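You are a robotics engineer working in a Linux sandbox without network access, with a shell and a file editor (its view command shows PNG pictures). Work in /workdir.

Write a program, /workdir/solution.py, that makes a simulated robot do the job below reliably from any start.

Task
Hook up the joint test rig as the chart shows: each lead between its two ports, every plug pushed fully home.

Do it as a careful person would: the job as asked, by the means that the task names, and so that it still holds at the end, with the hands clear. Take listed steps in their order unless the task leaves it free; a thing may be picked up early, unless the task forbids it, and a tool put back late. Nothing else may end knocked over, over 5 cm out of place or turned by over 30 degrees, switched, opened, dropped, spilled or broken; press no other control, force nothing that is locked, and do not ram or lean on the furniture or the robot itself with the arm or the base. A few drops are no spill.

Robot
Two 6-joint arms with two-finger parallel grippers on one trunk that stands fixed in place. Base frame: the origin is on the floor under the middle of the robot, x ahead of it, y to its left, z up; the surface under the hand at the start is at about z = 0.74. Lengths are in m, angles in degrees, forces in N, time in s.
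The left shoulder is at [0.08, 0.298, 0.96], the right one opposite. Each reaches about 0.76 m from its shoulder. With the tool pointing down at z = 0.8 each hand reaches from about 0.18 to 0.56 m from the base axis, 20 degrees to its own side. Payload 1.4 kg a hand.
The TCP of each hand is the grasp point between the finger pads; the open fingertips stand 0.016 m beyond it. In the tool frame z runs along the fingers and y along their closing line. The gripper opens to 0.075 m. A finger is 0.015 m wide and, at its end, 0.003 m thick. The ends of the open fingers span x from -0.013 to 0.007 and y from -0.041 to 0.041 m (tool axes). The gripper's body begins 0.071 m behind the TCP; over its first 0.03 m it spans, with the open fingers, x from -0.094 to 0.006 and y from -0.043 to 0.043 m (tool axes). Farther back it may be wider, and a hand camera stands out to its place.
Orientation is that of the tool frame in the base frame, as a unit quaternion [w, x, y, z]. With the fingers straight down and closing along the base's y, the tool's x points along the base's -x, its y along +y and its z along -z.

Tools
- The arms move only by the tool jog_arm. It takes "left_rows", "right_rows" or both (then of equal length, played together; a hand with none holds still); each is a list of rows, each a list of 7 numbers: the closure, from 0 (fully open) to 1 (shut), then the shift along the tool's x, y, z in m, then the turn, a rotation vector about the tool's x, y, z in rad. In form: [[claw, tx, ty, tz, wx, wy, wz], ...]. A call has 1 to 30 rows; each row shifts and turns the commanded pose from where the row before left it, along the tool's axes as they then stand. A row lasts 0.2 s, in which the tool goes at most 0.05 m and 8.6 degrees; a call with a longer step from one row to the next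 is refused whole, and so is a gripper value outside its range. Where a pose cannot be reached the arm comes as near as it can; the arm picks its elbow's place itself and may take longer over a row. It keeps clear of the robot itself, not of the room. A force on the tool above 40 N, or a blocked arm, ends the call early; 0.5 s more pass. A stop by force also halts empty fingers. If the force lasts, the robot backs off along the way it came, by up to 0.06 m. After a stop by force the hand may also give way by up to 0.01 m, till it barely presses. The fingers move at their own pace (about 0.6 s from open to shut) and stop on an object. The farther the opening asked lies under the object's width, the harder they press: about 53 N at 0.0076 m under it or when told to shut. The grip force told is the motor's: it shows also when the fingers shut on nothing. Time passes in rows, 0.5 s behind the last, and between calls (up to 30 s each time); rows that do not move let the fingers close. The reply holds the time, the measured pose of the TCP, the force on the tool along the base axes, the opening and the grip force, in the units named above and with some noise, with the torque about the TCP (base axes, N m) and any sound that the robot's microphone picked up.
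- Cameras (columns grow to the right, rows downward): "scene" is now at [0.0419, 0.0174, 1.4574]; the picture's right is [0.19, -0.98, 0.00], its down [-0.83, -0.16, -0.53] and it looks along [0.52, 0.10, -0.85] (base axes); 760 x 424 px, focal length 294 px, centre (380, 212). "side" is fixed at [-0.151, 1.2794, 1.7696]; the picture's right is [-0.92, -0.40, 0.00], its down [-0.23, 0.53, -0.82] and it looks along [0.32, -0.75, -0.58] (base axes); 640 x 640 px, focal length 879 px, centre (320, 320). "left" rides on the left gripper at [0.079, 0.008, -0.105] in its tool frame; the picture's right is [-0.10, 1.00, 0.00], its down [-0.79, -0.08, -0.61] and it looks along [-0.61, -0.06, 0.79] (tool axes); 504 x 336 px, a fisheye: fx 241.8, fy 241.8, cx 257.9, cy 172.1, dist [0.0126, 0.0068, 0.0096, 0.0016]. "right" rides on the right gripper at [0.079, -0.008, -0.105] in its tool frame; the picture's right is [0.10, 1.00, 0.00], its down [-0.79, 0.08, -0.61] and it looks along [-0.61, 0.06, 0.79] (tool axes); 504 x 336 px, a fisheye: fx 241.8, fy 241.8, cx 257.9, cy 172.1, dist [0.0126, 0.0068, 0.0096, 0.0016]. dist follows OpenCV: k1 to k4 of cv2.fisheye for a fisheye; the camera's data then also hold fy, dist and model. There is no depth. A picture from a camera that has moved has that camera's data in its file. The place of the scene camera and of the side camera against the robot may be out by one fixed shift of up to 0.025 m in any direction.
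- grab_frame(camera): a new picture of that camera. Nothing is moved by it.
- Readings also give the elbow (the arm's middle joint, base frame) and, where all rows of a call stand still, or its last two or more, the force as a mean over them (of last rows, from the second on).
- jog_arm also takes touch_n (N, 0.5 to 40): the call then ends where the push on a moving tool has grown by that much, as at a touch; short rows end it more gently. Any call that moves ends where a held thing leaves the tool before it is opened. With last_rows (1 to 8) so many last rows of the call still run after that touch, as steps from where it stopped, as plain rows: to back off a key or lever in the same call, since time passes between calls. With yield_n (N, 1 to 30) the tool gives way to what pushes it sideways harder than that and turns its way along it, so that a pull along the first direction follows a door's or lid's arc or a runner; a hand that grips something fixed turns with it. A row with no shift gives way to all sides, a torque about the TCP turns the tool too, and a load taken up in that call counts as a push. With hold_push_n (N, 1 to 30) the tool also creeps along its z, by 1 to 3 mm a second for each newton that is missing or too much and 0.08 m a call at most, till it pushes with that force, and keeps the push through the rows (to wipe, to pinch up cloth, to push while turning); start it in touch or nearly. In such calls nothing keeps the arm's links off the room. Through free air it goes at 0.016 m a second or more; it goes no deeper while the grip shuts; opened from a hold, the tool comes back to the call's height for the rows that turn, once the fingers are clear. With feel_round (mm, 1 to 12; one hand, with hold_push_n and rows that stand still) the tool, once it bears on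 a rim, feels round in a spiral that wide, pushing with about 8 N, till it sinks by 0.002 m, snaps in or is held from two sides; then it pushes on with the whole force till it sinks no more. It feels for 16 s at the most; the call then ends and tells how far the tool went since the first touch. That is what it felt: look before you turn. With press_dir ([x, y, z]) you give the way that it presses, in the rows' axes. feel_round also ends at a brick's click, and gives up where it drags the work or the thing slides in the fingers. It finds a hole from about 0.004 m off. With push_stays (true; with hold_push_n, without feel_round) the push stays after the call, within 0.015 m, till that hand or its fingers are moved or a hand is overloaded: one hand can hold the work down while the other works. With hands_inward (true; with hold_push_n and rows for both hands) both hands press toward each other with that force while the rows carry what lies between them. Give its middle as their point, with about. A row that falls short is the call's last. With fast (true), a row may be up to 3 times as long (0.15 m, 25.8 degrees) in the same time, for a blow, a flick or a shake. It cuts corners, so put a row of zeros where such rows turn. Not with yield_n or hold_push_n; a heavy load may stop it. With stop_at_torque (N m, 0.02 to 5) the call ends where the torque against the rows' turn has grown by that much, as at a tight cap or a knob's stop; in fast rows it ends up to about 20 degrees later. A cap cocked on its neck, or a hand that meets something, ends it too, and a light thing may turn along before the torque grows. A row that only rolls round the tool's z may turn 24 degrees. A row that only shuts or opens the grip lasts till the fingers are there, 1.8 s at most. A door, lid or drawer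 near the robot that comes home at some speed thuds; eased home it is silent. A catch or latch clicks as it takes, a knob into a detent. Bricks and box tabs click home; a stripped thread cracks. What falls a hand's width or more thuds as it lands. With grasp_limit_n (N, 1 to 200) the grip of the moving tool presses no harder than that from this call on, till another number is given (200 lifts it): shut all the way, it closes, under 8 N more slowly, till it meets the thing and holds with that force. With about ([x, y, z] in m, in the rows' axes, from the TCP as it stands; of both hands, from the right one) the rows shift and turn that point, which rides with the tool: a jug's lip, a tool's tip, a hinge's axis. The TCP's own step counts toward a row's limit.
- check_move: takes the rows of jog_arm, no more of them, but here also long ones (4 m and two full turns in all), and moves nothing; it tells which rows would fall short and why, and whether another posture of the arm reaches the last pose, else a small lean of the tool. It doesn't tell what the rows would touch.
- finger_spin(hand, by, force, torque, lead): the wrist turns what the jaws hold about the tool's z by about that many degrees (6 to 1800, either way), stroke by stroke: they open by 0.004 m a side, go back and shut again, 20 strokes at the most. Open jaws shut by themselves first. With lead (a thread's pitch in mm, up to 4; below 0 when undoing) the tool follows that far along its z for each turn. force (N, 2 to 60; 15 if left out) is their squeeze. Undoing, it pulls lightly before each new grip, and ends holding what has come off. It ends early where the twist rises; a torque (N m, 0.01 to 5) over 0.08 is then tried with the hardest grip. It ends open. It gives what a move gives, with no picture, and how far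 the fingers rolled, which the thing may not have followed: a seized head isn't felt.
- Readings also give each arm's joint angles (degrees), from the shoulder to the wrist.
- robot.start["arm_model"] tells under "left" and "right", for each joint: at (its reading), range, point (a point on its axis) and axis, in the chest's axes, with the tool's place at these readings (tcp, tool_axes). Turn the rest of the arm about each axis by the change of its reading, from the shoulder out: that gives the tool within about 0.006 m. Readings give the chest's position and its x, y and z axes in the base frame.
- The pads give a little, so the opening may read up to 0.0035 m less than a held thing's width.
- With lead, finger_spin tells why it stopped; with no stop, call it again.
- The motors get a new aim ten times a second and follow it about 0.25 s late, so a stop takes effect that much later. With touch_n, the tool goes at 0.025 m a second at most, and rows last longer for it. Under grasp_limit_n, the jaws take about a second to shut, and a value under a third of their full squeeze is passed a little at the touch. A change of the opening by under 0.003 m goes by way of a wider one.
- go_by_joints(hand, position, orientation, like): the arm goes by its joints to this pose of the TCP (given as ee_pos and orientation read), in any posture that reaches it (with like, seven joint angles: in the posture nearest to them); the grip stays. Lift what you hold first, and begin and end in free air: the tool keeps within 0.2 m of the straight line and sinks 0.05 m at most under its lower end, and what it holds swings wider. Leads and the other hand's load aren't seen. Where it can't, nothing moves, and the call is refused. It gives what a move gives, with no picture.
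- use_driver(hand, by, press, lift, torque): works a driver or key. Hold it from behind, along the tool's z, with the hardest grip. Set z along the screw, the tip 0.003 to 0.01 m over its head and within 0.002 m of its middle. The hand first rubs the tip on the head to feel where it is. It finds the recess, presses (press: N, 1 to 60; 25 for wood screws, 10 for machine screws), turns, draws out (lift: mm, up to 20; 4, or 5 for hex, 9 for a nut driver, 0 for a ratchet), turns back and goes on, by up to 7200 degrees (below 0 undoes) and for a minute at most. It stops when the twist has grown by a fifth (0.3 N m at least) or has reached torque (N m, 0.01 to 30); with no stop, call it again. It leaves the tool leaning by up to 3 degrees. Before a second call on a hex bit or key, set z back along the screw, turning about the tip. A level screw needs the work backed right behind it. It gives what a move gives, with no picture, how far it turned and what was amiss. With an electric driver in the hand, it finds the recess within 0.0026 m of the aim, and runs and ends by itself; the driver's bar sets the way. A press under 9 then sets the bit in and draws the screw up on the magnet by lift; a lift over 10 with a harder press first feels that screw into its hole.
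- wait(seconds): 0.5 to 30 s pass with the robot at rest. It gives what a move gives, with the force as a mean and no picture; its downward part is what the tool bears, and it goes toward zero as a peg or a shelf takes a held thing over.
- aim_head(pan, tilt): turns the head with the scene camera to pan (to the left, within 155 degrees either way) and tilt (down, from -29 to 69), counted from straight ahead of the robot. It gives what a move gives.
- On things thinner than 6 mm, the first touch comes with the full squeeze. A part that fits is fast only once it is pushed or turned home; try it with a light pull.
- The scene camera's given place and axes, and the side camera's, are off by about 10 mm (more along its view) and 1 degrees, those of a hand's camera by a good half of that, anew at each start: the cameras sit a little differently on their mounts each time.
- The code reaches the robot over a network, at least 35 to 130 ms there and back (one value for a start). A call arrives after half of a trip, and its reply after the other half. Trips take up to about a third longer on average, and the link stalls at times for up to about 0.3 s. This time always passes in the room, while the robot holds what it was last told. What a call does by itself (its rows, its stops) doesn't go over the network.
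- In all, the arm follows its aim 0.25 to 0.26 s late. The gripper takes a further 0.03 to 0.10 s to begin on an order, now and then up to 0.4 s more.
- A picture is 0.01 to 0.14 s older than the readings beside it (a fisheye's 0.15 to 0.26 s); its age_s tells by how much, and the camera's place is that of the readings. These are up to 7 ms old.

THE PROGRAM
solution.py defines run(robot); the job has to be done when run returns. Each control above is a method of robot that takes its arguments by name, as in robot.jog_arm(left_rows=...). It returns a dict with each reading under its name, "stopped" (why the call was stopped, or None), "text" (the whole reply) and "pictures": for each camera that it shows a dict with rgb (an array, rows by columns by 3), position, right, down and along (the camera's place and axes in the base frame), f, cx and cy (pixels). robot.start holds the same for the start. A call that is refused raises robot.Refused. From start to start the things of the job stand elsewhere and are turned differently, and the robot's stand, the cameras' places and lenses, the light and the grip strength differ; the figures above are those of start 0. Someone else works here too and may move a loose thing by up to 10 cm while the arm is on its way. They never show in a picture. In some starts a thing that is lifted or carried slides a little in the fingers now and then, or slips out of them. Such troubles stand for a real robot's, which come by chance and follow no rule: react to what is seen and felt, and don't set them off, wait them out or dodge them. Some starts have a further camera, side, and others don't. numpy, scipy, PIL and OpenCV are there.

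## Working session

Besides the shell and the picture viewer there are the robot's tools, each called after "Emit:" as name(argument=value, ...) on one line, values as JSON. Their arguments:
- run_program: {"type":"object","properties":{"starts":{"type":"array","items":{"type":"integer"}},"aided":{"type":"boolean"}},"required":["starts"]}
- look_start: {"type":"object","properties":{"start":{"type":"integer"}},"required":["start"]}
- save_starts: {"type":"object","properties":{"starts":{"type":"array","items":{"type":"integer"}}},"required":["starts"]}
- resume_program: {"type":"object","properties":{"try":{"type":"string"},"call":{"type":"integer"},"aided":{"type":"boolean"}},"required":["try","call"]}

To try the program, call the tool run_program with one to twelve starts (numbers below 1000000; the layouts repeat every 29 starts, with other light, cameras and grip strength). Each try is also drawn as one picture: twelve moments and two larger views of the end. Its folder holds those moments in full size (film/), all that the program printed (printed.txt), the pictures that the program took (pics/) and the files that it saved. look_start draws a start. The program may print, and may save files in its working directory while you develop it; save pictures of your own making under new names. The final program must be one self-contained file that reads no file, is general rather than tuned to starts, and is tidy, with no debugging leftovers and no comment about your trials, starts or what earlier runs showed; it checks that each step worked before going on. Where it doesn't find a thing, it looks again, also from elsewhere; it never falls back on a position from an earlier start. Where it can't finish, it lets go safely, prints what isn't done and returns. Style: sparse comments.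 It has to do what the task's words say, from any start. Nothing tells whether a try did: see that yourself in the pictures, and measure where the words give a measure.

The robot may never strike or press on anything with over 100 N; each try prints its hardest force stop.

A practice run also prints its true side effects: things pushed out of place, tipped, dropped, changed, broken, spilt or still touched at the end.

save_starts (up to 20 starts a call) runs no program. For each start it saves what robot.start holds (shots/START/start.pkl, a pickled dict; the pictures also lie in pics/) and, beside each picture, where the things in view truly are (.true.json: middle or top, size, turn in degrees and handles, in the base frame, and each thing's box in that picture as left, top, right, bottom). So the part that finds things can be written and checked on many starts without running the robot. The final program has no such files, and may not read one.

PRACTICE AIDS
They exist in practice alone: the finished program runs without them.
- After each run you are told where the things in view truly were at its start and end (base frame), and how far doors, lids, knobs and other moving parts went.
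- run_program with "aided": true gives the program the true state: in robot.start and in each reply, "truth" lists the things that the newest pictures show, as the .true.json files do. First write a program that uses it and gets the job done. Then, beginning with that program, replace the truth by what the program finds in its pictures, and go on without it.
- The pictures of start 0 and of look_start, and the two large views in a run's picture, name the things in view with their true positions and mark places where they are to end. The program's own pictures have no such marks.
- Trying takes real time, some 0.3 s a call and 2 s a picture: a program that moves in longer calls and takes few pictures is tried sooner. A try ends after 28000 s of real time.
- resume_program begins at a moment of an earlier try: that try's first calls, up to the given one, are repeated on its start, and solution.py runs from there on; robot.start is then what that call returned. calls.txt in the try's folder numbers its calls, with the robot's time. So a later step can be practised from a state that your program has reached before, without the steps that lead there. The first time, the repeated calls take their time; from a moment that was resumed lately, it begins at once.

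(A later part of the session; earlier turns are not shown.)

```bash
cd /workdir && cat src/f_grips.py src/g_plan.py
```

```text
# ---------------------------------------------------------------- ways to hold a plug

def hand_points():
    """Points on the outside of the hand with its fingers a little open, in the tool frame."""
    fingers = [finger_corners(28 * MM, sign) for sign in (1, -1)]
    fingers += [(corners[1:] + corners[:-1]) / 2 for corners in fingers]
    body = itertools.product(np.linspace(-95, 8, 8), np.linspace(-43, 43, 7), (-49, -70, -100))
    camera = itertools.product((30, 50, 70, 92), (-18, 0, 18), (-120, -95))
    return np.vstack(fingers + [np.array([*body, *camera]) * MM])


HAND_POINTS = hand_points()
STRAIGHT, BEHIND, AHEAD = range(3)


def clearance(tool, seated):
    """The least distance from the hand to the rig and to the plugs that are in it."""
    boxes = np.array(BULK + [((-0.06, PORTS[name] - HALF_WIDTH, 0.024), (0, PORTS[name] + HALF_WIDTH, PORT_Z + HALF_WIDTH))
                             for name in seated])
    points = apply(tool, HAND_POINTS)[:, None]
    return np.maximum(boxes[:, 0] - points, points - boxes[:, 1]).max(2).min()


def cables_near(picture, colour, plug):
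    """For each lead, how much of it shows at the points of PATCH round this plug."""
    view = inverse(picture.camera) @ plug
    pixels = picture.project(apply(view, PATCH))
    maps = {name: picture.sample(pixels, picture.maps[name]) * picture.is_free(pixels) for name in LEAD_COLOURS}
    for name, part in ((colour, BODY), ('grey', NOSE)):
        mask = np.ones_like(picture.free)
        hull = cv2.convexHull(np.round(picture.project(apply(view, part))).astype(np.int32))
        cv2.fillConvexPoly(mask, hull, 0)
        cv2.polylines(mask, [hull], True, 0, 3)
        maps[name] *= picture.sample(pixels, mask, cv2.INTER_NEAREST)
    maps[colour][:, np.abs(PATCH[0, :, 1]) < HALF_WIDTH] = 0
    return maps


def most(cables, span, width):
    """From 0 to 1, whether a cable lies in this rectangle of PATCH."""
    x, y, _ = np.moveaxis(PATCH, 2, 0)
    return np.sort(cables[(x > span[0]) & (x < span[1]) & (y > min(width)) & (y < max(width))])[-8:].mean()


class Grip:
    """A way to hold a plug, with the fingertips' lowest corner at x = corner in the plug's frame.

    The fingers come straight down, or they come down nearly shut BEHIND or AHEAD of the plug, open there and
    slide along it, which pushes other cables out of their way."""

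    def __init__(self, corner, tilt, entry=STRAIGHT, flipped=False, tail=False):
        corner, tilt = corner * MM, tilt * DEG
        self.axes = hand_axes(np.pi * flipped, tilt)
        self.tip = np.array([corner, 0, (3 if tail else 5.5) * MM - HALF_WIDTH])
        self.entry, self.tail = entry, tail
        self.inserts = tilt > 30 * DEG and not flipped and not tail
        self.opening = (17 if tail else 27) * MM
        self.widths = np.array([2.5, 9] if tail else [14.5, 19.8]) * MM
        self.cost = abs(corner + 21 * MM) / (20 * MM) + abs(tilt - 35 * DEG) * 2.5 if self.inserts else 0.5 + flipped + tail
        self.cost += (0, 0.4, 0.7)[entry]
        extent = np.array([-14 * np.tan(tilt) - 1, 11 + 12 * np.tan(40 * DEG - tilt)]) * MM
        self.span = np.sort(corner + extent * (-1 if flipped else 1))
        self.shift, self.entry_opening = {STRAIGHT: (0, self.opening), BEHIND: (-BODY_LENGTH - MM - self.span[1], 13 * MM),
                                          AHEAD: (NOSE_LENGTH + MM - self.span[0], 3 * MM)}[entry]
        self.tool = self.on(np.eye(4))

    def on(self, plug, shift=0):
        """The hand's pose on a plug, or shifted along it; it follows the plug's pitch part of the way."""
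        heading = flat_pose(*plug[:3, 3], yaw_of(plug))
        pitch = -np.arcsin(plug[2, 0])
        axes = heading[:3, :3] @ rotation([0, self.inserts * np.clip(pitch, -10 * DEG, 20 * DEG), 0]) @ self.axes
        tip = apply(heading, rotation([0, pitch, 0]) @ (self.tip * (1, 0, 0)) + (shift, 0, self.tip[2]))
        return pose(tip - axes @ (FINGER_BACK, 0, FINGER_LEVELS[0]), axes)

    def covered(self, cables):
        """How much cable lies where the fingers close (in the middle, left and right), and where they come down."""
        inner, outer = (3 * MM, 11 * MM) if self.tail else (7 * MM, 16 * MM)
        return ([most(cables, self.span, width) for width in ((-inner, inner), (inner, outer), (-inner, -outer))]
                + [most(cables, self.span + self.shift, np.array([-1, 1]) * (self.entry_opening / 2 + 2 * MM))])

    def clutter(self, cables):
        above, left, right, entry = self.covered(cables)
        if self.entry == STRAIGHT:
            return 5 * above + 1.5 * (left + right)
        return 1.2 * above + 0.2 * (left + right) + 3 * min(left, right) * (1 - above) + 5 * entry


def hidden_top(picture, colour, view):
    """How far another cable hides the top of a held plug: at its front, in its middle and at its rear."""
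    points = [[[(x + step, y, 8.5) for step in (-3, -1, 1, 3)] for y in np.arange(-6.5, 7)] for x in (-5, -14, -23)]
    pixels = picture.project(apply(view, np.array(points) * MM))
    signs = [picture.sample(pixels, picture.maps[name]) for name in LEAD_COLOURS if name not in (colour, 'grey')]
    if colour != 'grey':
        grey, own = (chroma(LEAD_COLOURS[name]) - chroma(MAT_COLOUR) for name in ('grey', colour))
        signs.append(ramp((picture.sample(pixels, picture.tint) - grey) @ (own - grey) / np.sum((own - grey) ** 2), 0.25, 0.1))
    return cv2.blur(np.max(signs, axis=0).mean(2), (3, 1), borderType=cv2.BORDER_REPLICATE).max(1)


NOSE = np.array(list(itertools.product((0, NOSE_LENGTH), (-6 * MM, 6 * MM), (-5 * MM, 5 * MM))))
PATCH = np.array([[(x, y, 7) for y in np.arange(-18, 18.1, 1.5)] for x in np.arange(-60, 39, 1.5)]) * MM
GRIPS = [Grip(-21, 35), Grip(-17, 35), Grip(-24, 35), Grip(-19, 44),
         Grip(-21, 35, BEHIND), Grip(-24, 35, BEHIND), Grip(-19, 44, BEHIND), Grip(-20, 35, AHEAD),
         Grip(-21, 10), Grip(-12, 10), Grip(-29, 10), Grip(-24, 10, BEHIND), Grip(-17, 10, AHEAD),
         Grip(-10, 10, flipped=True), Grip(-20, 10, flipped=True), Grip(-12, 35, flipped=True),
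         Grip(-15, 10, BEHIND, flipped=True), Grip(-10, 10, AHEAD, flipped=True),
         Grip(-42.5, 35, tail=True), Grip(-33.5, 3, flipped=True, tail=True)]


# ---------------------------------------------------------------- the plan
# The leads go in one by one. Each is lifted clear of the others by one plug and laid down again on the way
# to the port. Its left plug goes into its left port, so that the cable keeps its bend and takes no twist.

PLACES = np.array([(x, y, HALF_WIDTH) for x in (-0.075, -0.1, -0.125, -0.15, -0.18, -0.21, -0.235)
                   for y in np.arange(-0.33, 0.395, 0.01)])
PLUG_AXIS = np.array([(x * MM, 0, 0) for x in (21, 7, -7, -23)])
HANG_X, HANG_Z, HANG_PITCH = -0.075, 0.52, 55 * DEG
LANDING_X, LANDING_OUTWARD, LANDING_YAW = -0.143, 0.01, 41 * DEG
LANDINGS = np.arange(0.07, 0.151, 0.01)
DETOUR = 2.0


def lying(middle, yaw):
    return flat_pose(*middle, yaw) @ inverse(MIDDLE)


def pitched(x, y, z, yaw, pitch):
    return flat_pose(x, y, z, yaw) @ pose(axes=rotation([0, -pitch, 0]))


def side_of(port):
    """1 for the left port of its lead, -1 for the right one."""
    return np.sign(2 * PORTS[port] - sum(PORTS[name] for name in CHART[LEAD_OF[port]]))


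def course(lead):
    """Points on the mat under a connected cable."""
    first, second = (PORTS[port] for port in CHART[lead])
    depth, width = (np.interp(np.linspace(0, 5, 40), np.arange(6), row)
                    for row in ((0, 0.09, 0.14, 0.18, 0.2, 0.205), (1, 1, 0.8, 0.5, 0.2, 0)))
    return np.vstack([np.column_stack([-depth, (first + second + sign * width * (first - second)) / 2, 0 * depth])
                      for sign in (1, -1)])


COURSES = {lead: course(lead) for lead in CHART}


def distances(points, cable):
    return np.linalg.norm((points[..., None, :] - cable)[..., :2], axis=-1).min(-1)


def cover(cable, middles, yaw, reach):
    """From 0 to 1, how near the points of a cable come to plugs that lie at these places."""
    return ramp(distances(middles[:, None] + PLUG_AXIS @ rotation([0, 0, yaw]).T, cable).min(1), reach, 0.008)


def room_cost(tool, seated):
    room = clearance(tool, seated)
    return np.inf if room < MM else 2 * ramp(room, 5 * MM, 0)


def ease_cost(arm, tool):
    ease = arm.ease(tool)
    return np.inf if ease < 2 * DEG else 1.5 * ramp(ease, 25 * DEG, 0) ** 2


def reach_cost(arm, tool, seated=()):
    return room_cost(tool, seated) + ease_cost(arm, tool)


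def grip_cost(arm, plug, grip, seated):
    failed = sum(0.4 + 0.4 * (other is arm) + 0.8 * (tried is grip) + 1.2 * (bool(tried) and tried.entry == grip.entry)
                 for other, tried in plug.failures)
    return grip.cost + failed + max(reach_cost(arm, grip.on(plug.pose, shift), seated) for shift in {0, grip.shift})


class Reach:
    """What it costs an arm to get at each port, at each of PLACES, and over each port's LANDINGS."""

    def __init__(self, arm):
        self.arm, tool = arm, GRIPS[0].tool
        self.ports = {port: reach_cost(arm, pose(port_point(port)) @ tool) for port in PORTS}
        self.hangs = {port: np.array([min(ease_cost(arm, pitched(HANG_X, y, HANG_Z, yaw, HANG_PITCH) @ tool)
                                          for yaw in (0, -arm.sign * 20 * DEG))
                                      for y in PORTS[port] - side_of(port) * LANDINGS]) for port in PORTS}

    def places(self):
        return np.array([reach_cost(self.arm, lying(place, 0) @ GRIPS[0].tool) for place in PLACES])


class Plan:
    """Chooses the next step from a head picture. Sets of leads named "before" are taken as connected."""

    def __init__(self, reaches, scene, loose, seated, moves):
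        self.reaches, self.scene, self.loose, self.seated, self.moves = reaches, scene, loose, seated, moves
        self.connected = frozenset(lead for lead in CHART if not self.free_ports(lead))
        for name in ('cable', 'grip_costs', 'hindrance', 'landing_costs', 'rest'):
            setattr(self, name, functools.cache(getattr(self, name)))

    def free_ports(self, colour):
        return [port for port in CHART[colour] if port not in self.seated]

    def partner(self, plug):
        return next((other for other in self.loose if other is not plug and other.colour == plug.colour), None)

    def ports_for(self, plug):
        partner = self.partner(plug)
        if plug.socket:
            return [plug.socket]
        if partner is None:
            return self.free_ports(plug.colour)
        ahead = plug.pose[:3, 0] + partner.pose[:3, 0]
        side = 1 if np.cross(partner.middle - plug.middle, ahead)[2] > 0 else -1
        crossed = side * wrap(yaw_of(plug.pose) - yaw_of(partner.pose)) > 45 * DEG and not self.moves[plug.colour]
        return [port for port in CHART[plug.colour] if side_of(port) == (-side if crossed else side)]

    def shown(self, lead, points):
        return self.scene.sample(self.scene.project(apply(inverse(self.scene.camera), points)), self.scene.maps[lead])

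    def litter(self, lead, places):
        """The share of the ground round each place that the lead takes up now."""
        patch = np.array(list(itertools.product(range(-30, 25, 4), range(-16, 17, 4), [-5]))) * MM
        return self.shown(lead, places[:, None] + patch).mean(1)

    def cable(self, lead):
        """Points along a connected lead: as it shows, or as it will lie."""
        if lead not in self.connected:
            return COURSES[lead]
        points = np.array([(x, y, np.interp(x, (-0.14, -0.04), (0.003, PORT_Z)))
                           for x in np.arange(-0.26, -0.05, 0.004) for y in np.arange(-0.33, 0.33, 0.003)])
        points = points[self.shown(lead, points) > 0.4]
        points = points[distances(points, COURSES[lead]) < 0.045]
        return np.vstack([points, COURSES[lead][distances(COURSES[lead], points) > 0.025]]) if len(points) else COURSES[lead]

    def grip_costs(self, arm, plug):
        return np.array([grip_cost(arm, plug, grip, self.seated) for grip in GRIPS])

    def hindrance(self, plug, lead, connected):
        """For each grip, how much a lead is in the way: as it lies now, or once it has been connected."""
        if connected:
            rooms = np.array([room_cost(grip.on(plug.pose), CHART[lead]) for grip in GRIPS])
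            crossed = self.shown(plug.colour, COURSES[lead]).max()
            return rooms + 3 * cover(COURSES[lead], plug.middle[None], yaw_of(plug.pose), 0.032) + 0.3 * crossed
        cables = cables_near(self.scene, plug.colour, plug.pose)[lead]
        return np.array([grip.clutter(cables) for grip in GRIPS])

    def taking(self, arm, plug, before):
        """The costs of the best grip that can put the plug in, and of the best grip of all."""
        costs = self.grip_costs(arm, plug) + sum(self.hindrance(plug, lead, lead in before - self.connected) for lead in CHART)
        return min(cost for cost, grip in zip(costs, GRIPS) if grip.inserts), costs.min()

    def landing_costs(self, port, before):
        """For each of LANDINGS, the cost of setting the hanging end down so far inward of the port."""
        side = side_of(port)
        places = np.array([(LANDING_X, y, HALF_WIDTH) for y in PORTS[port] - side * (LANDINGS + LANDING_OUTWARD)])
        return 6 * np.abs(LANDINGS - 0.11) + sum(
            2.5 * cover(self.cable(lead), places, -side * LANDING_YAW, 0.038) if lead in before else 4 * self.litter(lead, places)
            for lead in CHART if lead != LEAD_OF[port])

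    def landing(self, arm, port, before):
        costs = self.landing_costs(port, before) + self.reaches[arm].hangs[port]
        return costs.min(), LANDINGS[np.argmin(costs)]

    def first_step(self, colour, before):
        """The cost of going on with a lead, and how: (arm, plug, port)."""
        options = []
        for plug in self.loose:
            for port in self.ports_for(plug) if plug.colour == colour else ():
                ends = {arm: reach.ports[port] + (len(self.free_ports(colour)) == 2 and self.landing(arm, port, before)[0])
                        for arm, reach in self.reaches.items()}
                for arm, end in ends.items():
                    inserting, holding = self.taking(arm, plug, before)
                    options.append((min(inserting + end, holding + DETOUR + min(ends.values())), (arm, plug, port)))
        return min(options, key=lambda option: option[0], default=(np.inf, None))

    def rest(self, before):
        """The cost of the best order of the remaining leads, and that order."""
        return min(((min(self.first_step(lead, before)[0], 20) + self.rest(before | {lead})[0], [lead] + self.rest(before | {lead})[1])
                    for lead in CHART if lead not in before), default=(0, []))

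    def place_costs(self, plug, port, lifted):
        """The cost of laying a plug, on its way to a port, at each of PLACES; lifted tells that the whole lead comes along."""
        x, y, _ = PLACES.T
        costs = np.interp(x, (-0.235, -0.18, -0.1, -0.075), (0.6, 0.2, 0, 0.15)) + 4 * np.abs(y - PORTS[port])
        costs += 10 * sum(self.litter(lead, PLACES) for lead in CHART if lead != plug.colour)
        for name in self.seated:
            costs += ramp(np.abs(y - PORTS[name]), 0.035, 0.015) * np.interp(x, (-0.18, -0.1), (0, 4))
        partner = self.partner(plug)
        for other in self.loose:
            if other is not plug and not (lifted and other is partner):
                costs += 5 * ramp(np.abs(y - other.middle[1]), 0.05, 0.03) * ramp(np.abs(x - other.middle[0]), 0.075, 0.055)
        if not lifted:
            ends = [partner.middle] if partner else [port_point(name) for name in CHART[plug.colour] if name in self.seated]
            distance = np.linalg.norm(PLACES - plug.middle, axis=1)
            costs += 3 * distance + ramp(distance, 0.03, 0.015)
            costs += sum(15 * np.maximum(0, np.linalg.norm(PLACES - end, axis=1) - 0.21) for end in ends)
        return costs + np.min([reach.places + reach.ports[port] for reach in self.reaches.values()], axis=0)
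```

```bash
cd /workdir && sed -n 1,330p src/h_job.py
```

```text
# ---------------------------------------------------------------- the job

PUSH_WAY = np.array([1, 0, -0.2])
ENTRY_OFFSETS = np.array([(0, 0, 0), (0, 0, 0), (0, 0, -1.5), (0, 0, 1.5), (0, 1.5, 0), (0, -1.5, 0)]) * MM
REMEMBERED = 0.62
MOST_STEPS, MOST_ATTEMPTS, MOST_RESTARTS, MOST_STALLS = 22, 10, 3, 2
PORT_GROUPS = (('MOTOR', 'ENCODER', 'BRAKE'), ('X1', 'X2', 'X3')), (('STOP', 'SUPPLY'), ('X4', 'X5'))
SEARCH_SPOTS = ((-0.1, 0.3), (-0.1, 0.15), (-0.1, 0), (-0.24, 0.15)), ((-0.1, -0.27), (-0.1, -0.12), (-0.24, -0.15))


def raised(T, height):
    return pose((0, 0, height)) @ T


def tilt_of(tool):
    return np.arctan2(-tool[2, 0], -tool[2, 2])


def off_ray(picture, point, other):
    """How far other is from the camera's ray through point."""
    eye = picture.camera[:3, 3]
    return np.linalg.norm(np.cross(unit(point - eye), other - eye))


class Plug:
    """A loose plug, or something that looked like one."""

    def __init__(self, colour, place, belief=0, socket=None):
        self.colour, self.pose, self.belief, self.socket = colour, place, belief, socket
        self.covariance = None
        self.anchored = True
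        self.score, self.misses, self.failures = 0, 0, []

    @property
    def middle(self):
        return body_middle(self.pose)

    @property
    def trust(self):
        return max(self.score, self.belief) - 0.25 * self.misses


class Job:
    def __init__(self, robot):
        self.robot = robot
        self.arms = [Arm(robot, 'left'), Arm(robot, 'right')]
        self.reaches = {}
        self.seated = set()
        self.plugs = []
        self.moves, self.attempts, self.restarts = (dict.fromkeys(CHART, 0) for _ in range(3))
        self.doubts = dict.fromkeys(PORTS, 0)
        self.head, self.searched = None, False
        self.random = np.random.default_rng(0)

    # ------------------------------------------------------------ looking

    def locate_rig(self):
        for arm in self.arms:
            arm.park()
        for pan, tilt in ((0, 55), (0, 48), (12, 60), (-12, 52)):
            self.robot.aim_head(pan=pan, tilt=tilt)
            picture = Picture(self.robot.grab_frame(camera='scene')['pictures']['scene'])
            rig = find_rig(picture)
            if rig is not None:
                camera = inverse(rig) @ picture.given
                support, step, _ = fit_rig(picture, camera, spread(8, 8, 8, 1, 1, 1), np.zeros(6))
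                log('head support', support)
                if support > 0.4:
                    break
        else:
            raise Trouble('the rig was not found')
        self.head = camera @ small_pose(step)
        for arm in self.arms:
            arm.tracker = Tracker(arm.chain, rig)
            self.calibrate(arm)
            self.reaches[arm] = Reach(arm)

    def calibrate(self, arm):
        """Looks at the rig from a few sides, till the hand camera has pinned it down twice."""
        arm.set_opening(40 * MM)
        good = 0
        for x, y, z, tilt in ((-0.2, 0.1, 0.13, 15), (-0.12, 0.14, 0.1, 35), (-0.17, 0.04, 0.12, 25), (-0.15, 0.2, 0.15, 10)):
            arm.move(pose((x, y * arm.sign, z), hand_axes(0, tilt * DEG)), speed=0.22, strict=False)
            good += arm.look(self.seated).support > 0
            if good == 2:
                break
        self.withdraw(arm)
        if not good:
            raise Trouble(f'the {arm.side} hand camera does not find the rig')

    def free_count(self, colour):
        return len(set(CHART[colour]) - self.seated)

    def register(self, picture, colour):
        """Adds the loose plugs of a colour that the picture shows to those that are known."""
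        for score, place in find_plugs(picture, colour):
            middle = body_middle(place)
            if any(off_ray(picture, middle, body_middle(pose(port_point(port)))) < 14 * MM for port in self.seated & set(CHART[colour])):
                continue
            plug = next((p for p in self.plugs if p.colour == colour and off_ray(picture, middle, p.middle) < 10 * MM), None)
            if plug is None:
                plug = Plug(colour, place)
                self.plugs.append(plug)
            elif score > 0.65 and abs(wrap(yaw_of(place) - yaw_of(plug.pose))) > 25 * DEG:
                plug.pose = place
            plug.score = max(plug.score, score)
            if picture.dist is not None and score > 0.5:
                plug.belief = max(plug.belief, score)

    def loose(self, colour):
        plugs = sorted((p for p in self.plugs if p.colour == colour and p.trust > 0.4), key=lambda p: -p.trust)
        return plugs[:self.free_count(colour)]

    def survey(self):
        scene = Picture(self.robot.grab_frame(camera='scene')['pictures']['scene'])
        scene.camera = self.head
        sort_colours(scene)
        self.plugs = [plug for plug in self.plugs if plug.belief or plug.misses]
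        for plug in self.plugs:
            plug.score = 0
        for colour in CHART:
            if self.free_count(colour):
                self.register(scene, colour)
        loose = [plug for colour in CHART for plug in self.loose(colour)]
        for plug in self.plugs:
            plug.belief = REMEMBERED * (plug in loose)
        note('survey', scene, loose=[(p.colour, p.pose) for p in loose], scores=' '.join(f'{p.colour[:3]}{p.score:.2f}' for p in loose if p.score < 0.7))
        return scene, loose

    def overlook(self, arm, point, heading=None):
        """A picture of this place from as steeply above, and as nearly along the heading, as the arm can manage."""
        radial = point - arm.shoulder()
        easy = 0.7 * np.arctan2(radial[1], radial[0])
        turn = 0 if heading is None else np.clip(easy + wrap(2 * (heading - easy)) / 2, -60 * DEG, 60 * DEG) - easy
        views = itertools.product(np.arange(0, 51, 5) * DEG, (0, 0.3, 0.6, 1))
        for tilt, share in sorted(views, key=lambda view: view[0] + 0.5 * view[1] * abs(turn)):
            axes = hand_axes(easy + (1 - share) * turn, tilt)
            eye, ray = axes @ arm.mount[:3, 3], axes @ (-0.3, 0, 1)
            tool = pose(point - ray * (point[2] - eye[2] - 0.11) / ray[2] - eye, axes)
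            if clearance(tool, self.seated) > 15 * MM and arm.ease(tool) > 6 * DEG:
                break
        arm.set_opening(50 * MM)
        arm.move(tool, speed=0.2, strict=False)
        return arm.look(self.seated)

    def search(self):
        """Goes over the table with the hand cameras, for plugs that the head does not see."""
        for arm, spots in zip(self.arms, SEARCH_SPOTS):
            for x, y in spots:
                missing = [colour for colour in CHART if len(self.loose(colour)) < self.free_count(colour)]
                if missing:
                    picture = self.overlook(arm, np.array([x, y, HALF_WIDTH]))
                    note('search', picture)
                    for colour in missing:
                        self.register(picture, colour)
            self.withdraw(arm)

    def judge(self, picture, port):
        """Whether the picture tells how a plug sits; one that is not fully home counts as loose again."""
        plug = Plug(LEAD_OF[port], pose(port_point(port)), 1, port)
        plug.covariance = spread(5, 0.7, 0.7, 10, 2, 3)
        seen = self.refit(picture, plug, wide=True)
        log('  inspect', port, seen, round(plug.pose[0, 3] / MM, 1), round(score_plug(picture, plug.colour, plug.pose[None])[0], 2))
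        if seen and plug.pose[0, 3] < -(2.2 + 0.6 * self.doubts[port]) * MM:
            self.doubts[port] += 1
            plug.socket = port if plug.pose[0, 3] > -NOSE_LENGTH else None
            self.plugs.append(plug)
            self.seated.remove(port)
        elif not seen and score_plug(picture, plug.colour, plug.pose[None])[0] < 0.15:
            self.seated.remove(port)
        return seen or port not in self.seated

    def inspect(self):
        """Checks the seated plugs from close by."""
        for arm, groups in zip(self.arms, PORT_GROUPS):
            for group in groups:
                ports = sorted(self.seated & set(group))
                for back, heading in ((0.05, None), (0.035, 0), (0.07, 0.3 * arm.sign)):
                    if ports:
                        picture = self.overlook(arm, np.mean([port_point(port) for port in ports], axis=0) - (back, 0, 0), heading)
                        ports = [port for port in ports if not (picture.support and self.judge(picture, port))]
            self.withdraw(arm)
        for arm in self.arms:
            arm.sounds = ''

    def refit(self, picture, plug, wide=False):
        start = search_plug(picture, plug.colour, plug.pose, plug.covariance, self.random) if wide else plug.pose
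        T = inverse(picture.camera)
        view, covariance, body, relief = fit_plug(picture, plug.colour, T @ plug.pose, plug.covariance, T @ start)
        note('sight', picture, plug.colour, view, body=body, relief=relief, plug=picture.camera @ view)
        if body + 0.4 * relief < 0.6:
            return False
        plug.pose, plug.anchored = picture.camera @ view, picture.support > 0
        plug.covariance = covariance + spread(0.6, 0.6, 0.6, 0.7, 0.7, 0.7)
        return True

    def first_sight(self, arm, plug):
        """Finds the plug anew from above; gives the cables round it."""
        picture = self.overlook(arm, plug.middle, yaw_of(plug.pose))
        score, place = seek_plug(picture, plug.colour, plug.middle)
        ray = place[:3, :3].T @ unit(picture.camera[:3, 3] - body_middle(place))
        seen = Plug(plug.colour, place)
        seen.covariance = spread(2, 2, 1, 6, 10, 5)
        seen.covariance[:3, :3] += np.outer(ray, ray) * (6 * MM) ** 2
        if score < (0.4 if self.refit(picture, seen) else 0.55):
            note('lost', picture, score=score)
            plug.misses += 1
            self.register(picture, plug.colour)
            raise Trouble('the plug is not where it was')
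        plug.pose, plug.covariance = seen.pose, seen.covariance + spread(1.5, 1.5, 1.5, 2, 3, 1.5)
        plug.anchored = picture.support > 0
        return cables_near(picture, plug.colour, plug.pose)

    def next_sight(self, arm, plug, wide=False):
        picture = arm.look(self.seated)
        if not plug.anchored or not picture.support:
            plug.covariance = plug.covariance + spread(2, 2, 2, 0, 0, 1)
        if not plug.anchored:
            plug.pose = picture.camera @ inverse(picture.expected) @ plug.pose
        for growth in (1, 10, None):
            if self.refit(picture, plug, wide or growth != 1):
                return
            if growth:
                plug.covariance = plug.covariance + growth * spread(3, 3, 3, 5, 8, 5)
        plug.misses += 0.5
        raise Trouble('the plug was lost from sight')

    def measure_grip(self, arm, colour, held):
        """The plug's pose in the hand and in the rig frame."""
        picture = arm.look(self.seated)
        view = fit_held(picture, colour, inverse(arm.mount) @ held, 1, self.random)
        if view is None:
            raise Trouble('the plug has slipped')
        note('held', picture, colour, view, held=GRIPS[0].tool @ arm.mount @ view, plug=picture.camera @ view)
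        return arm.mount @ view, picture.camera @ view

    # ------------------------------------------------------------ handling

    def choose_grip(self, arm, plug, cables, port):
        def cost(grip):
            extra = DETOUR if not grip.inserts else room_cost(pose(port_point(port)) @ grip.tool, ())
            return grip_cost(arm, plug, grip, self.seated) + grip.clutter(cables) + min(extra, DETOUR)

        grip = min(GRIPS, key=cost)
        log('  grip', GRIPS.index(grip), round(cost(grip), 2), np.round(grip.covered(cables), 2))
        if cost(grip) == np.inf:
            raise Trouble('this hand cannot get at the plug')
        return grip

    def approach(self, arm, plug, grip):
        """Brings the open fingers round the plug."""
        def goal(height, shift=0):
            return raised(grip.on(plug.pose, shift), height * MM + max(0, HALF_WIDTH - plug.middle[2]) * plug.anchored)

        arm.set_opening(grip.opening)
        arm.move(goal(95), goal(58), speed=0.15)
        self.next_sight(arm, plug, wide=True)
        if max(reach_cost(arm, goal(0, shift), self.seated) for shift in (0, grip.shift)) == np.inf:
            raise Trouble('the plug lies otherwise')
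        arm.move(goal(24), speed=0.08)
        self.next_sight(arm, plug)
        if grip.shift:
            arm.set_opening(grip.entry_opening)
            arm.move(goal(24, grip.shift), speed=0.05)
        for height in (17, 11, 6, 1, -2) if grip.shift else (17, 11, 6):
            arm.creep(goal(height, grip.shift))
        if grip.shift:
            peek('entry', arm)
            arm.set_opening(grip.opening)
            for shift in np.linspace(grip.shift, 0, int(abs(grip.shift) / (8 * MM)) + 2):
                arm.creep(goal(-2, shift))
        self.next_sight(arm, plug)
        for height in (0, 0, 0, 0) if grip.shift else (3, 0.7, 0, 0, 0):
            arm.creep(goal(height))
            error = rotation([0, 0, -yaw_of(plug.pose)]) @ (arm.tool() - goal(0))[:3, 3]
            log('  creep', height, error / MM)
            if height < 1 and np.all(np.abs(error) < np.array([2, 3, 1.2]) * MM):
                break
        if error[2] > 4.5 * MM:
            raise Trouble('the fingers rest on something')

    def close_on(self, arm, plug, grip):
        """Shuts the fingers, gently at first; gives the plug's pose in the hand and whether a cable lies on its front."""
        held = inverse(arm.tool()) @ plug.pose
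        for force in (18, 200):
            arm.grip(0, force)
            log('  width', round(arm.opening / MM, 1))
            if not grip.widths[0] < arm.opening < grip.widths[1]:
                raise Trouble(f'the fingers shut to {arm.opening / MM:.1f} mm')
        nose = unit(held[:3, 0] * (1, 0, 1))
        side = np.array([0, np.sign(grip.axes[1, 1]), 0])
        view = inverse(arm.mount) @ pose(held[:3, 3] * (1, 0, 1), np.column_stack([nose, side, np.cross(nose, side)]))
        picture = arm.look(self.seated)
        if grip.inserts:
            view = fit_held(picture, plug.colour, view, 3, self.random)
        hidden = hidden_top(picture, plug.colour, view) > 0.6
        note('grasp', picture, plug.colour, view, hidden=hidden, held=GRIPS[0].tool @ arm.mount @ view)
        if hidden.all() and not grip.tail:
            raise Trouble('a cable is caught between the fingers')
        return arm.mount @ view, hidden[0]

    def fetch(self, arm, plug, port):
        """Takes the plug and draws it out from under what lies on it; gives the grip and the plug's pose in the hand."""
        plug.failures.append((arm, None))
        cables = np.max(list(self.first_sight(arm, plug).values()), axis=0)
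        grip = self.choose_grip(arm, plug, cables, port)
        plug.failures[-1] = arm, grip
        self.approach(arm, plug, grip)
        held, under = self.close_on(arm, plug, grip)
        under |= grip.entry == BEHIND or most(cables, (grip.span[1] - 4 * MM, NOSE_LENGTH), (-5 * MM, 5 * MM)) > 0.5
        if under and plug.socket is None:
            back = rotation([0, 0, yaw_of(plug.pose)]) @ (grip.span[1] - NOSE_LENGTH - 14 * MM, 0, 3 * MM)
            arm.move(pose(back) @ arm.tool(), speed=0.03, strict=False)
            peek('back', arm)
        return grip, held

    def lift_off(self, arm, held, height):
        """Hand poses that bring the held plug to this height, clear of the rig."""
        first = arm.tool()
        x, _, z = (first @ held)[:3, 3]
        second = raised(first, np.clip(height - z, 0, 20 * MM))
        if x > -25 * MM or clearance(second, self.seated) < min(clearance(first, self.seated), 5 * MM):
            second = pose((-25 * MM, 0, 3 * MM)) @ first
        return second, pose((min(0, -50 * MM - x), 0, height - z)) @ first

    def carry(self, arm, held, goal, height):
        """Takes the hand to goal, with the plug passing at this height."""
        x, _, z = (goal @ held)[:3, 3]
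```

```bash
cd /workdir && sed -n 331,620p src/h_job.py
```

```text
        arm.move(*self.lift_off(arm, held, height), pose((min(0, -50 * MM - x), 0, height - z)) @ goal, goal, speed=0.08)

    def aloft(self, arm, held, x, y, z, yaw, pitch):
        """The hand's pose that holds the plug so, turned and shifted toward the shoulder as far as the arm needs."""
        radial = np.array([x, y, z]) - arm.shoulder()
        turn = np.clip(np.arctan2(radial[1], radial[0]), -30 * DEG, 30 * DEG) - yaw
        for step in range(30):
            tool = pitched(x, y - np.sign(radial[1]) * 0.01 * max(step - 6, 0), z, yaw + turn * min(step / 6, 1), pitch) @ inverse(held)
            if arm.ease(tool) > 8 * DEG:
                return tool
        raise Trouble('out of reach')

    def draw_out(self, arm, held, end, y, side, inward):
        """Lifts a lead till its other end, which lies at end, hangs free, and lays it down again as a U.

        The held plug comes down at y and the other one further inward; side is 1 if the left one is held."""
        here = arm.tool() @ held
        top = np.clip(end[0] + 0.04, -0.13, HANG_X), np.clip(end[1], here[1, 3] - 0.1, here[1, 3] + 0.1)
        hang = HANG_X, y - side * inward
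        at = functools.partial(self.aloft, arm, held)
        arm.move(*self.lift_off(arm, held, 0.09), at(-0.12, (here[1, 3] + top[1]) / 2, 0.25, yaw_of(here) / 2, 30 * DEG),
                 at(*top, 0.4, 0, 50 * DEG), speed=0.09)
        arm.glide(at(*top, HANG_Z, 0, HANG_PITCH), 0.06)
        peek('top')
        arm.glide(at(*hang, HANG_Z, 0, HANG_PITCH), 0.08)
        peek('hang')
        arm.move(at(*hang, 0.43, 0, HANG_PITCH), speed=0.02)
        peek('down')
        arm.move(at(-0.105, y - 0.2 * side * inward, 0.3, side * 20 * DEG, 20 * DEG), at(-0.1, y + 0.01 * side, 0.15, side * 20 * DEG, 0),
                 at(-0.07, y, 0.07, 0, 0), speed=0.08)

    def choose_place(self, arm, held, costs):
        """The hand's pose that lays the held plug at the cheapest of PLACES that it can reach."""
        def resting(middle, yaw):
            tool = lying(middle, yaw) @ inverse(held)
            tool = tool @ pose(axes=rotation([0, tilt_of(tool) - np.clip(tilt_of(tool), 0, 45 * DEG), 0]))
            lowest = min(apply(tool @ held, [(0, 0, 0), (-BODY_LENGTH, 0, 0)])[:, 2].min() - HALF_WIDTH,
                         apply(tool, HAND_POINTS)[:, 2].min() - 2 * MM)
            return raised(tool, -lowest)

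        here = arm.tool() @ held
        best = np.inf, resting((min(body_middle(here)[0], -0.075), body_middle(here)[1], HALF_WIDTH), yaw_of(here))
        costs = costs + np.minimum(self.reaches[arm].places, 3)
        options = sorted((cost + abs(yaw) / 40, index, yaw) for index, cost in enumerate(costs) for yaw in range(-150, 151, 30))
        for cost, index, yaw in options[:900]:
            if cost > best[0]:
                break
            tool = resting(PLACES[index], yaw * DEG)
            best = min(best, (cost + reach_cost(arm, tool, self.seated), tool), key=lambda option: option[0])
        return best[1]

    def lay_down(self, arm, plug, held, tool, lowest):
        log('  lay down at', fmt(tool @ held))
        height = np.interp(np.linalg.norm((tool - arm.tool())[:2, 3]), (0.04, 0.12), (lowest, 2 * lowest))
        self.carry(arm, held, raised(tool, 0.6 * lowest), height)
        arm.move(raised(tool, 4 * MM), speed=0.025)
        self.plugs.append(Plug(plug.colour, tool @ held, REMEMBERED))
        self.plugs[-1].failures = plug.failures[-1:] if np.linalg.norm(self.plugs[-1].middle - plug.middle) < 0.02 else []
        arm.grip(38 * MM)
        arm.move(raised(arm.tool(), 20 * MM), speed=0.05)
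        arm.set_opening(65 * MM)

    def withdraw(self, arm):
        """Lets go of whatever the hand holds and takes the arm out of the head's view."""
        for back in () if arm.parked else (1, 0, 2):
            try:
                if arm.opening < 25 * MM and arm.claw > 0.97:
                    x, _, z = arm.tool()[:3, 3]
                    if z > 0.07 and arm.opening > 2 * MM and back == 1:
                        arm.move(pose((min(0, -0.1 - x), 0, 0.04 - z)) @ arm.tool(), speed=0.08, strict=False)
                    arm.grip(arm.opening + 14 * MM)
                tool = arm.tool()
                if tool[2, 3] < 0.2:
                    arm.move(pose((-8 * MM * back, 0, 30 * MM)) @ tool,
                             pose((-30 * MM * back, 0, max(0.17 - tool[2, 3], 0.04))) @ tool, strict=False)
                arm.park()
                return
            except Trouble as trouble:
                log('TROUBLE withdrawing', trouble)

    def push(self, arm, held, place, forces):
        """Commands that keep the held plug level at place while it pushes with each of these forces."""
        return [arm.pressing(pose(place) @ inverse(held), force * PUSH_WAY, place + (6 * MM, 0, 0)) for force in forces]

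    def inserts(self, arm, held, port):
        tool = pose(port_point(port)) @ inverse(held)
        return 20 * DEG < tilt_of(tool) < 51 * DEG and tool[1, 1] > 0 and clearance(tool, self.seated) > -MM and arm.ease(tool) > DEG

    def enter(self, arm, colour, held, mouth):
        """Feeds the nose into a port, on a line along which the shoulder keeps turning one way."""
        radial = mouth - arm.shoulder()
        angle = np.arctan2(radial[1], radial[0])
        way = np.array([1, -np.copysign(np.tan(max(0, 20 * DEG - abs(angle))), angle), 0])

        def goal(depth):
            return pose(mouth + depth * MM * way - (NOSE_LENGTH, 0, 0)) @ inverse(held)

        arm.move(goal(-24), speed=0.05)
        for depth in (-18, -14, -10):
            arm.creep(goal(depth))
        held, _ = self.measure_grip(arm, colour, held)
        for depth in (-7, -4, -2):
            arm.creep(goal(depth))
        log('  before', ((arm.tool() @ held)[:3, 3] - mouth) / MM)
        arm.creep(goal(2), 0.5)
        log('  land', ((arm.tool() @ held)[:3, 3] - mouth) / MM)
        arm.play([q + arm.lag for q in self.push(arm, held, mouth - (8 * MM, 0, 0), (1, 2, 3, 4, 5))])
        arm.shake(self.push(arm, held, mouth - (6 * MM, 0, 0), (5, 6, 7, 7, 7)))
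        return self.measure_grip(arm, colour, held)

    def push_home(self, arm, colour, held, port, forces):
        """Pushes till the plug snaps in, then tries it with a light pull; True if it holds."""
        home = port_point(port) - (1.5 * MM, 0, 0)
        snaps = arm.sounds.count('snap')
        for most in forces:
            arm.play(self.push(arm, held, home, np.r_[np.linspace(8, most, 5), [most] * 5, np.linspace(most, 0, 7)]))
            snapped = arm.sounds.count('snap') > snaps
            log('  push', most, snapped)
            if snapped:
                break
        arm.play(self.push(arm, held, home, (-2, -4, -5, -5, -5, -5)))
        if self.measure_grip(arm, colour, held)[1][0, 3] < (-5.5 if snapped else -2) * MM:
            return False
        self.seated.add(port)
        arm.play(self.push(arm, held, home, (0, 4, 8, 12, 12, 12, 8, 4, 0)))
        return True

    def insert(self, arm, colour, held, port):
        arm.settle()
        held, _ = self.measure_grip(arm, colour, held)
        for attempt, offset in enumerate(ENTRY_OFFSETS):
            if not self.inserts(arm, held, port):
                raise Trouble('the plug sits askew in the fingers')
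            mouth = port_point(port) + offset
            held, place = self.enter(arm, colour, held, mouth)
            depth = place[0, 3]
            inside = depth > -10.2 * MM or attempt == 1 and np.linalg.norm(place[1:3, 3] - mouth[1:]) < 3 * MM
            if inside and self.push_home(arm, colour, held, port, (21, 25, 30) if depth > -8.3 * MM else (21,)):
                return
            arm.play(self.push(arm, held, mouth - (15 * MM, 0, 0), (2, 0, -2, -3, -1, 0)))
            if depth < -10.2 * MM:
                held = pose(-np.clip(depth + NOSE_LENGTH - 0.3 * MM, -2 * MM, 2 * MM) * unit(held[:3, 3] - arm.mount[:3, 3])) @ held
        raise Trouble('the plug does not enter')

    def unplug(self, arm, held, port):
        for most in (15, 22, 30):
            arm.play(self.push(arm, held, port_point(port) - (10 * MM, 0, 0), -np.r_[np.linspace(0, most, 8), [most] * 3]))
            log('  pull', most, fmt(arm.tool() @ held))
            if (arm.tool() @ held)[0, 3] < -NOSE_LENGTH:
                arm.aim, arm.sounds = arm.q, ''
                return
        arm.play(self.push(arm, held, port_point(port), (-15, -5, 0, 8, 12, 12, 6, 0)))
        raise Trouble('the plug does not come out')

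    def deliver(self, plan, arm, plug, held, port):
        """Puts the held plug into its port, or else its whole lead within the other hand's reach; False if it does neither."""
        if plug.socket and self.push_home(arm, plug.colour, held, port, (21, 25, 30)):
            return True
        front = pose(port_point(port) - (40 * MM, 0, 0)) @ inverse(held)
        if self.free_count(plug.colour) == 2:
            end = (plan.partner(plug) or plug).middle
            cost, inward = plan.landing(arm, port, plan.connected)
            if cost == np.inf or not self.inserts(arm, held, port):
                tool = self.choose_place(arm, held, plan.place_costs(plug, port, True))
                self.draw_out(arm, held, end, (tool @ held)[1, 3], side_of(port), 0.09)
                self.lay_down(arm, plug, held, tool, 40 * MM)
                return True
            log('  landing', round(float(cost), 2), round(inward, 2))
            self.draw_out(arm, held, end, PORTS[port], side_of(port), inward)
            arm.move(front, speed=0.08)
        elif self.inserts(arm, held, port):
            self.carry(arm, held, front, np.interp(abs(plug.pose[1, 3] - PORTS[port]), (0.03, 0.12), (0.06, 0.1)))
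        else:
            return False
        self.insert(arm, plug.colour, held, port)
        return True

    def handle(self, plan, arm, plug, port):
        """Takes a plug, from the mat or out of a socket, to a port; failing that, lays it down where that will be easier."""
        socket = plug.socket if plug.socket in self.seated else None
        self.seated.discard(socket)
        try:
            grip, held = self.fetch(arm, plug, port)
            if socket:
                self.unplug(arm, held, socket)
                plug.pose, plug.socket = arm.tool() @ held, None
        except Trouble:
            self.seated.update([socket] if socket else [])
            raise
        self.plugs = [other for other in self.plugs if other.colour != plug.colour]
        self.moves[plug.colour] += 1
        self.searched = False
        try:
            if grip.inserts and self.deliver(plan, arm, plug, held, port):
                return
        except Trouble as trouble:
            log('  giving up:', trouble)
            if port in self.seated or arm.opening < 2 * MM or arm.claw < 1:
                return
        tool = self.choose_place(arm, held, plan.place_costs(plug, port, False))
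        self.lay_down(arm, plug, held, tool, (18 if grip.tail else 40) * MM)

    def start_over(self, plan, lead):
        """The step that pulls a lead's one seated plug, so as to lift the lead out anew; it tries the ports in turn."""
        socket = next(port for port in CHART[lead] if port in self.seated)
        self.restarts[lead] += 1
        self.attempts[lead] = 0
        port = socket if self.restarts[lead] % 2 else plan.free_ports(lead)[0]
        arm = min(self.arms, key=lambda arm: self.reaches[arm].ports[socket] + min(plan.landing(arm, port, plan.connected)[0], 5))
        return arm, Plug(lead, pose(port_point(socket)), socket=socket), port

    def next_step(self, plan):
        """(arm, plug, port), or None. A lead that has been begun is finished first."""
        begun = [lead for lead in CHART if self.free_count(lead) == 1]
        log('  order', round(float(plan.rest(plan.connected)[0]), 1), ' '.join(plan.rest(plan.connected)[1]))
        for lead in begun + plan.rest(plan.connected)[1]:
            cost, step = plan.first_step(lead, plan.connected)
            if lead in begun and (cost == np.inf or self.attempts[lead] > 3) and self.restarts[lead] < MOST_RESTARTS:
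                return self.start_over(plan, lead)
            if cost < np.inf and self.attempts[lead] < MOST_ATTEMPTS:
                return step
        return None

    def step(self):
        """Does the next thing; False if there is nothing to be done."""
        scene, loose = self.survey()
        if len(loose) + len(self.seated) < len(PORTS) and not self.searched:
            self.searched = True
            self.search()
            return True
        plan = Plan(self.reaches, scene, loose, self.seated, self.moves)
        step = self.next_step(plan)
        if step is None:
            return False
        arm, plug, port = step
        log(arm.side, plug.colour, port, fmt(plug.pose))
        self.attempts[plug.colour] += 1
        self.handle(plan, *step)
        if port in self.seated:
            self.attempts[plug.colour] = 0
        return True

    def work(self):
        """Goes on till all plugs have been seen to be home, or till fresh looks bring no way forward."""
        self.locate_rig()
        stalls = 0
        for _ in range(MOST_STEPS):
            try:
                if len(self.seated) == len(PORTS) or any('pop' in arm.sounds for arm in self.arms):
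                    self.inspect()
                    if len(self.seated) == len(PORTS):
                        return
                if not self.step():
                    stalls += 1
                    if stalls > MOST_STALLS:
                        return
                    self.inspect()
                    self.plugs = [plug for plug in self.plugs if plug.socket]
                    self.searched, self.attempts = False, dict.fromkeys(CHART, 0)
            except Trouble as trouble:
                log('TROUBLE', str(trouble)[:70])
            for arm in self.arms:
                self.withdraw(arm)


def run(robot):
    job = Job(robot)
    try:
        job.work()
    except Trouble as trouble:
        print('Stopped:', trouble)
    finally:
        for arm in job.arms:
            if arm.tracker:
                job.withdraw(arm)
    missing = [f'{LEAD_OF[port]} lead at {port}' for port in PORTS if port not in job.seated]
    print('Not done: ' + ', '.join(missing) if missing else 'All ten plugs are home.')
```

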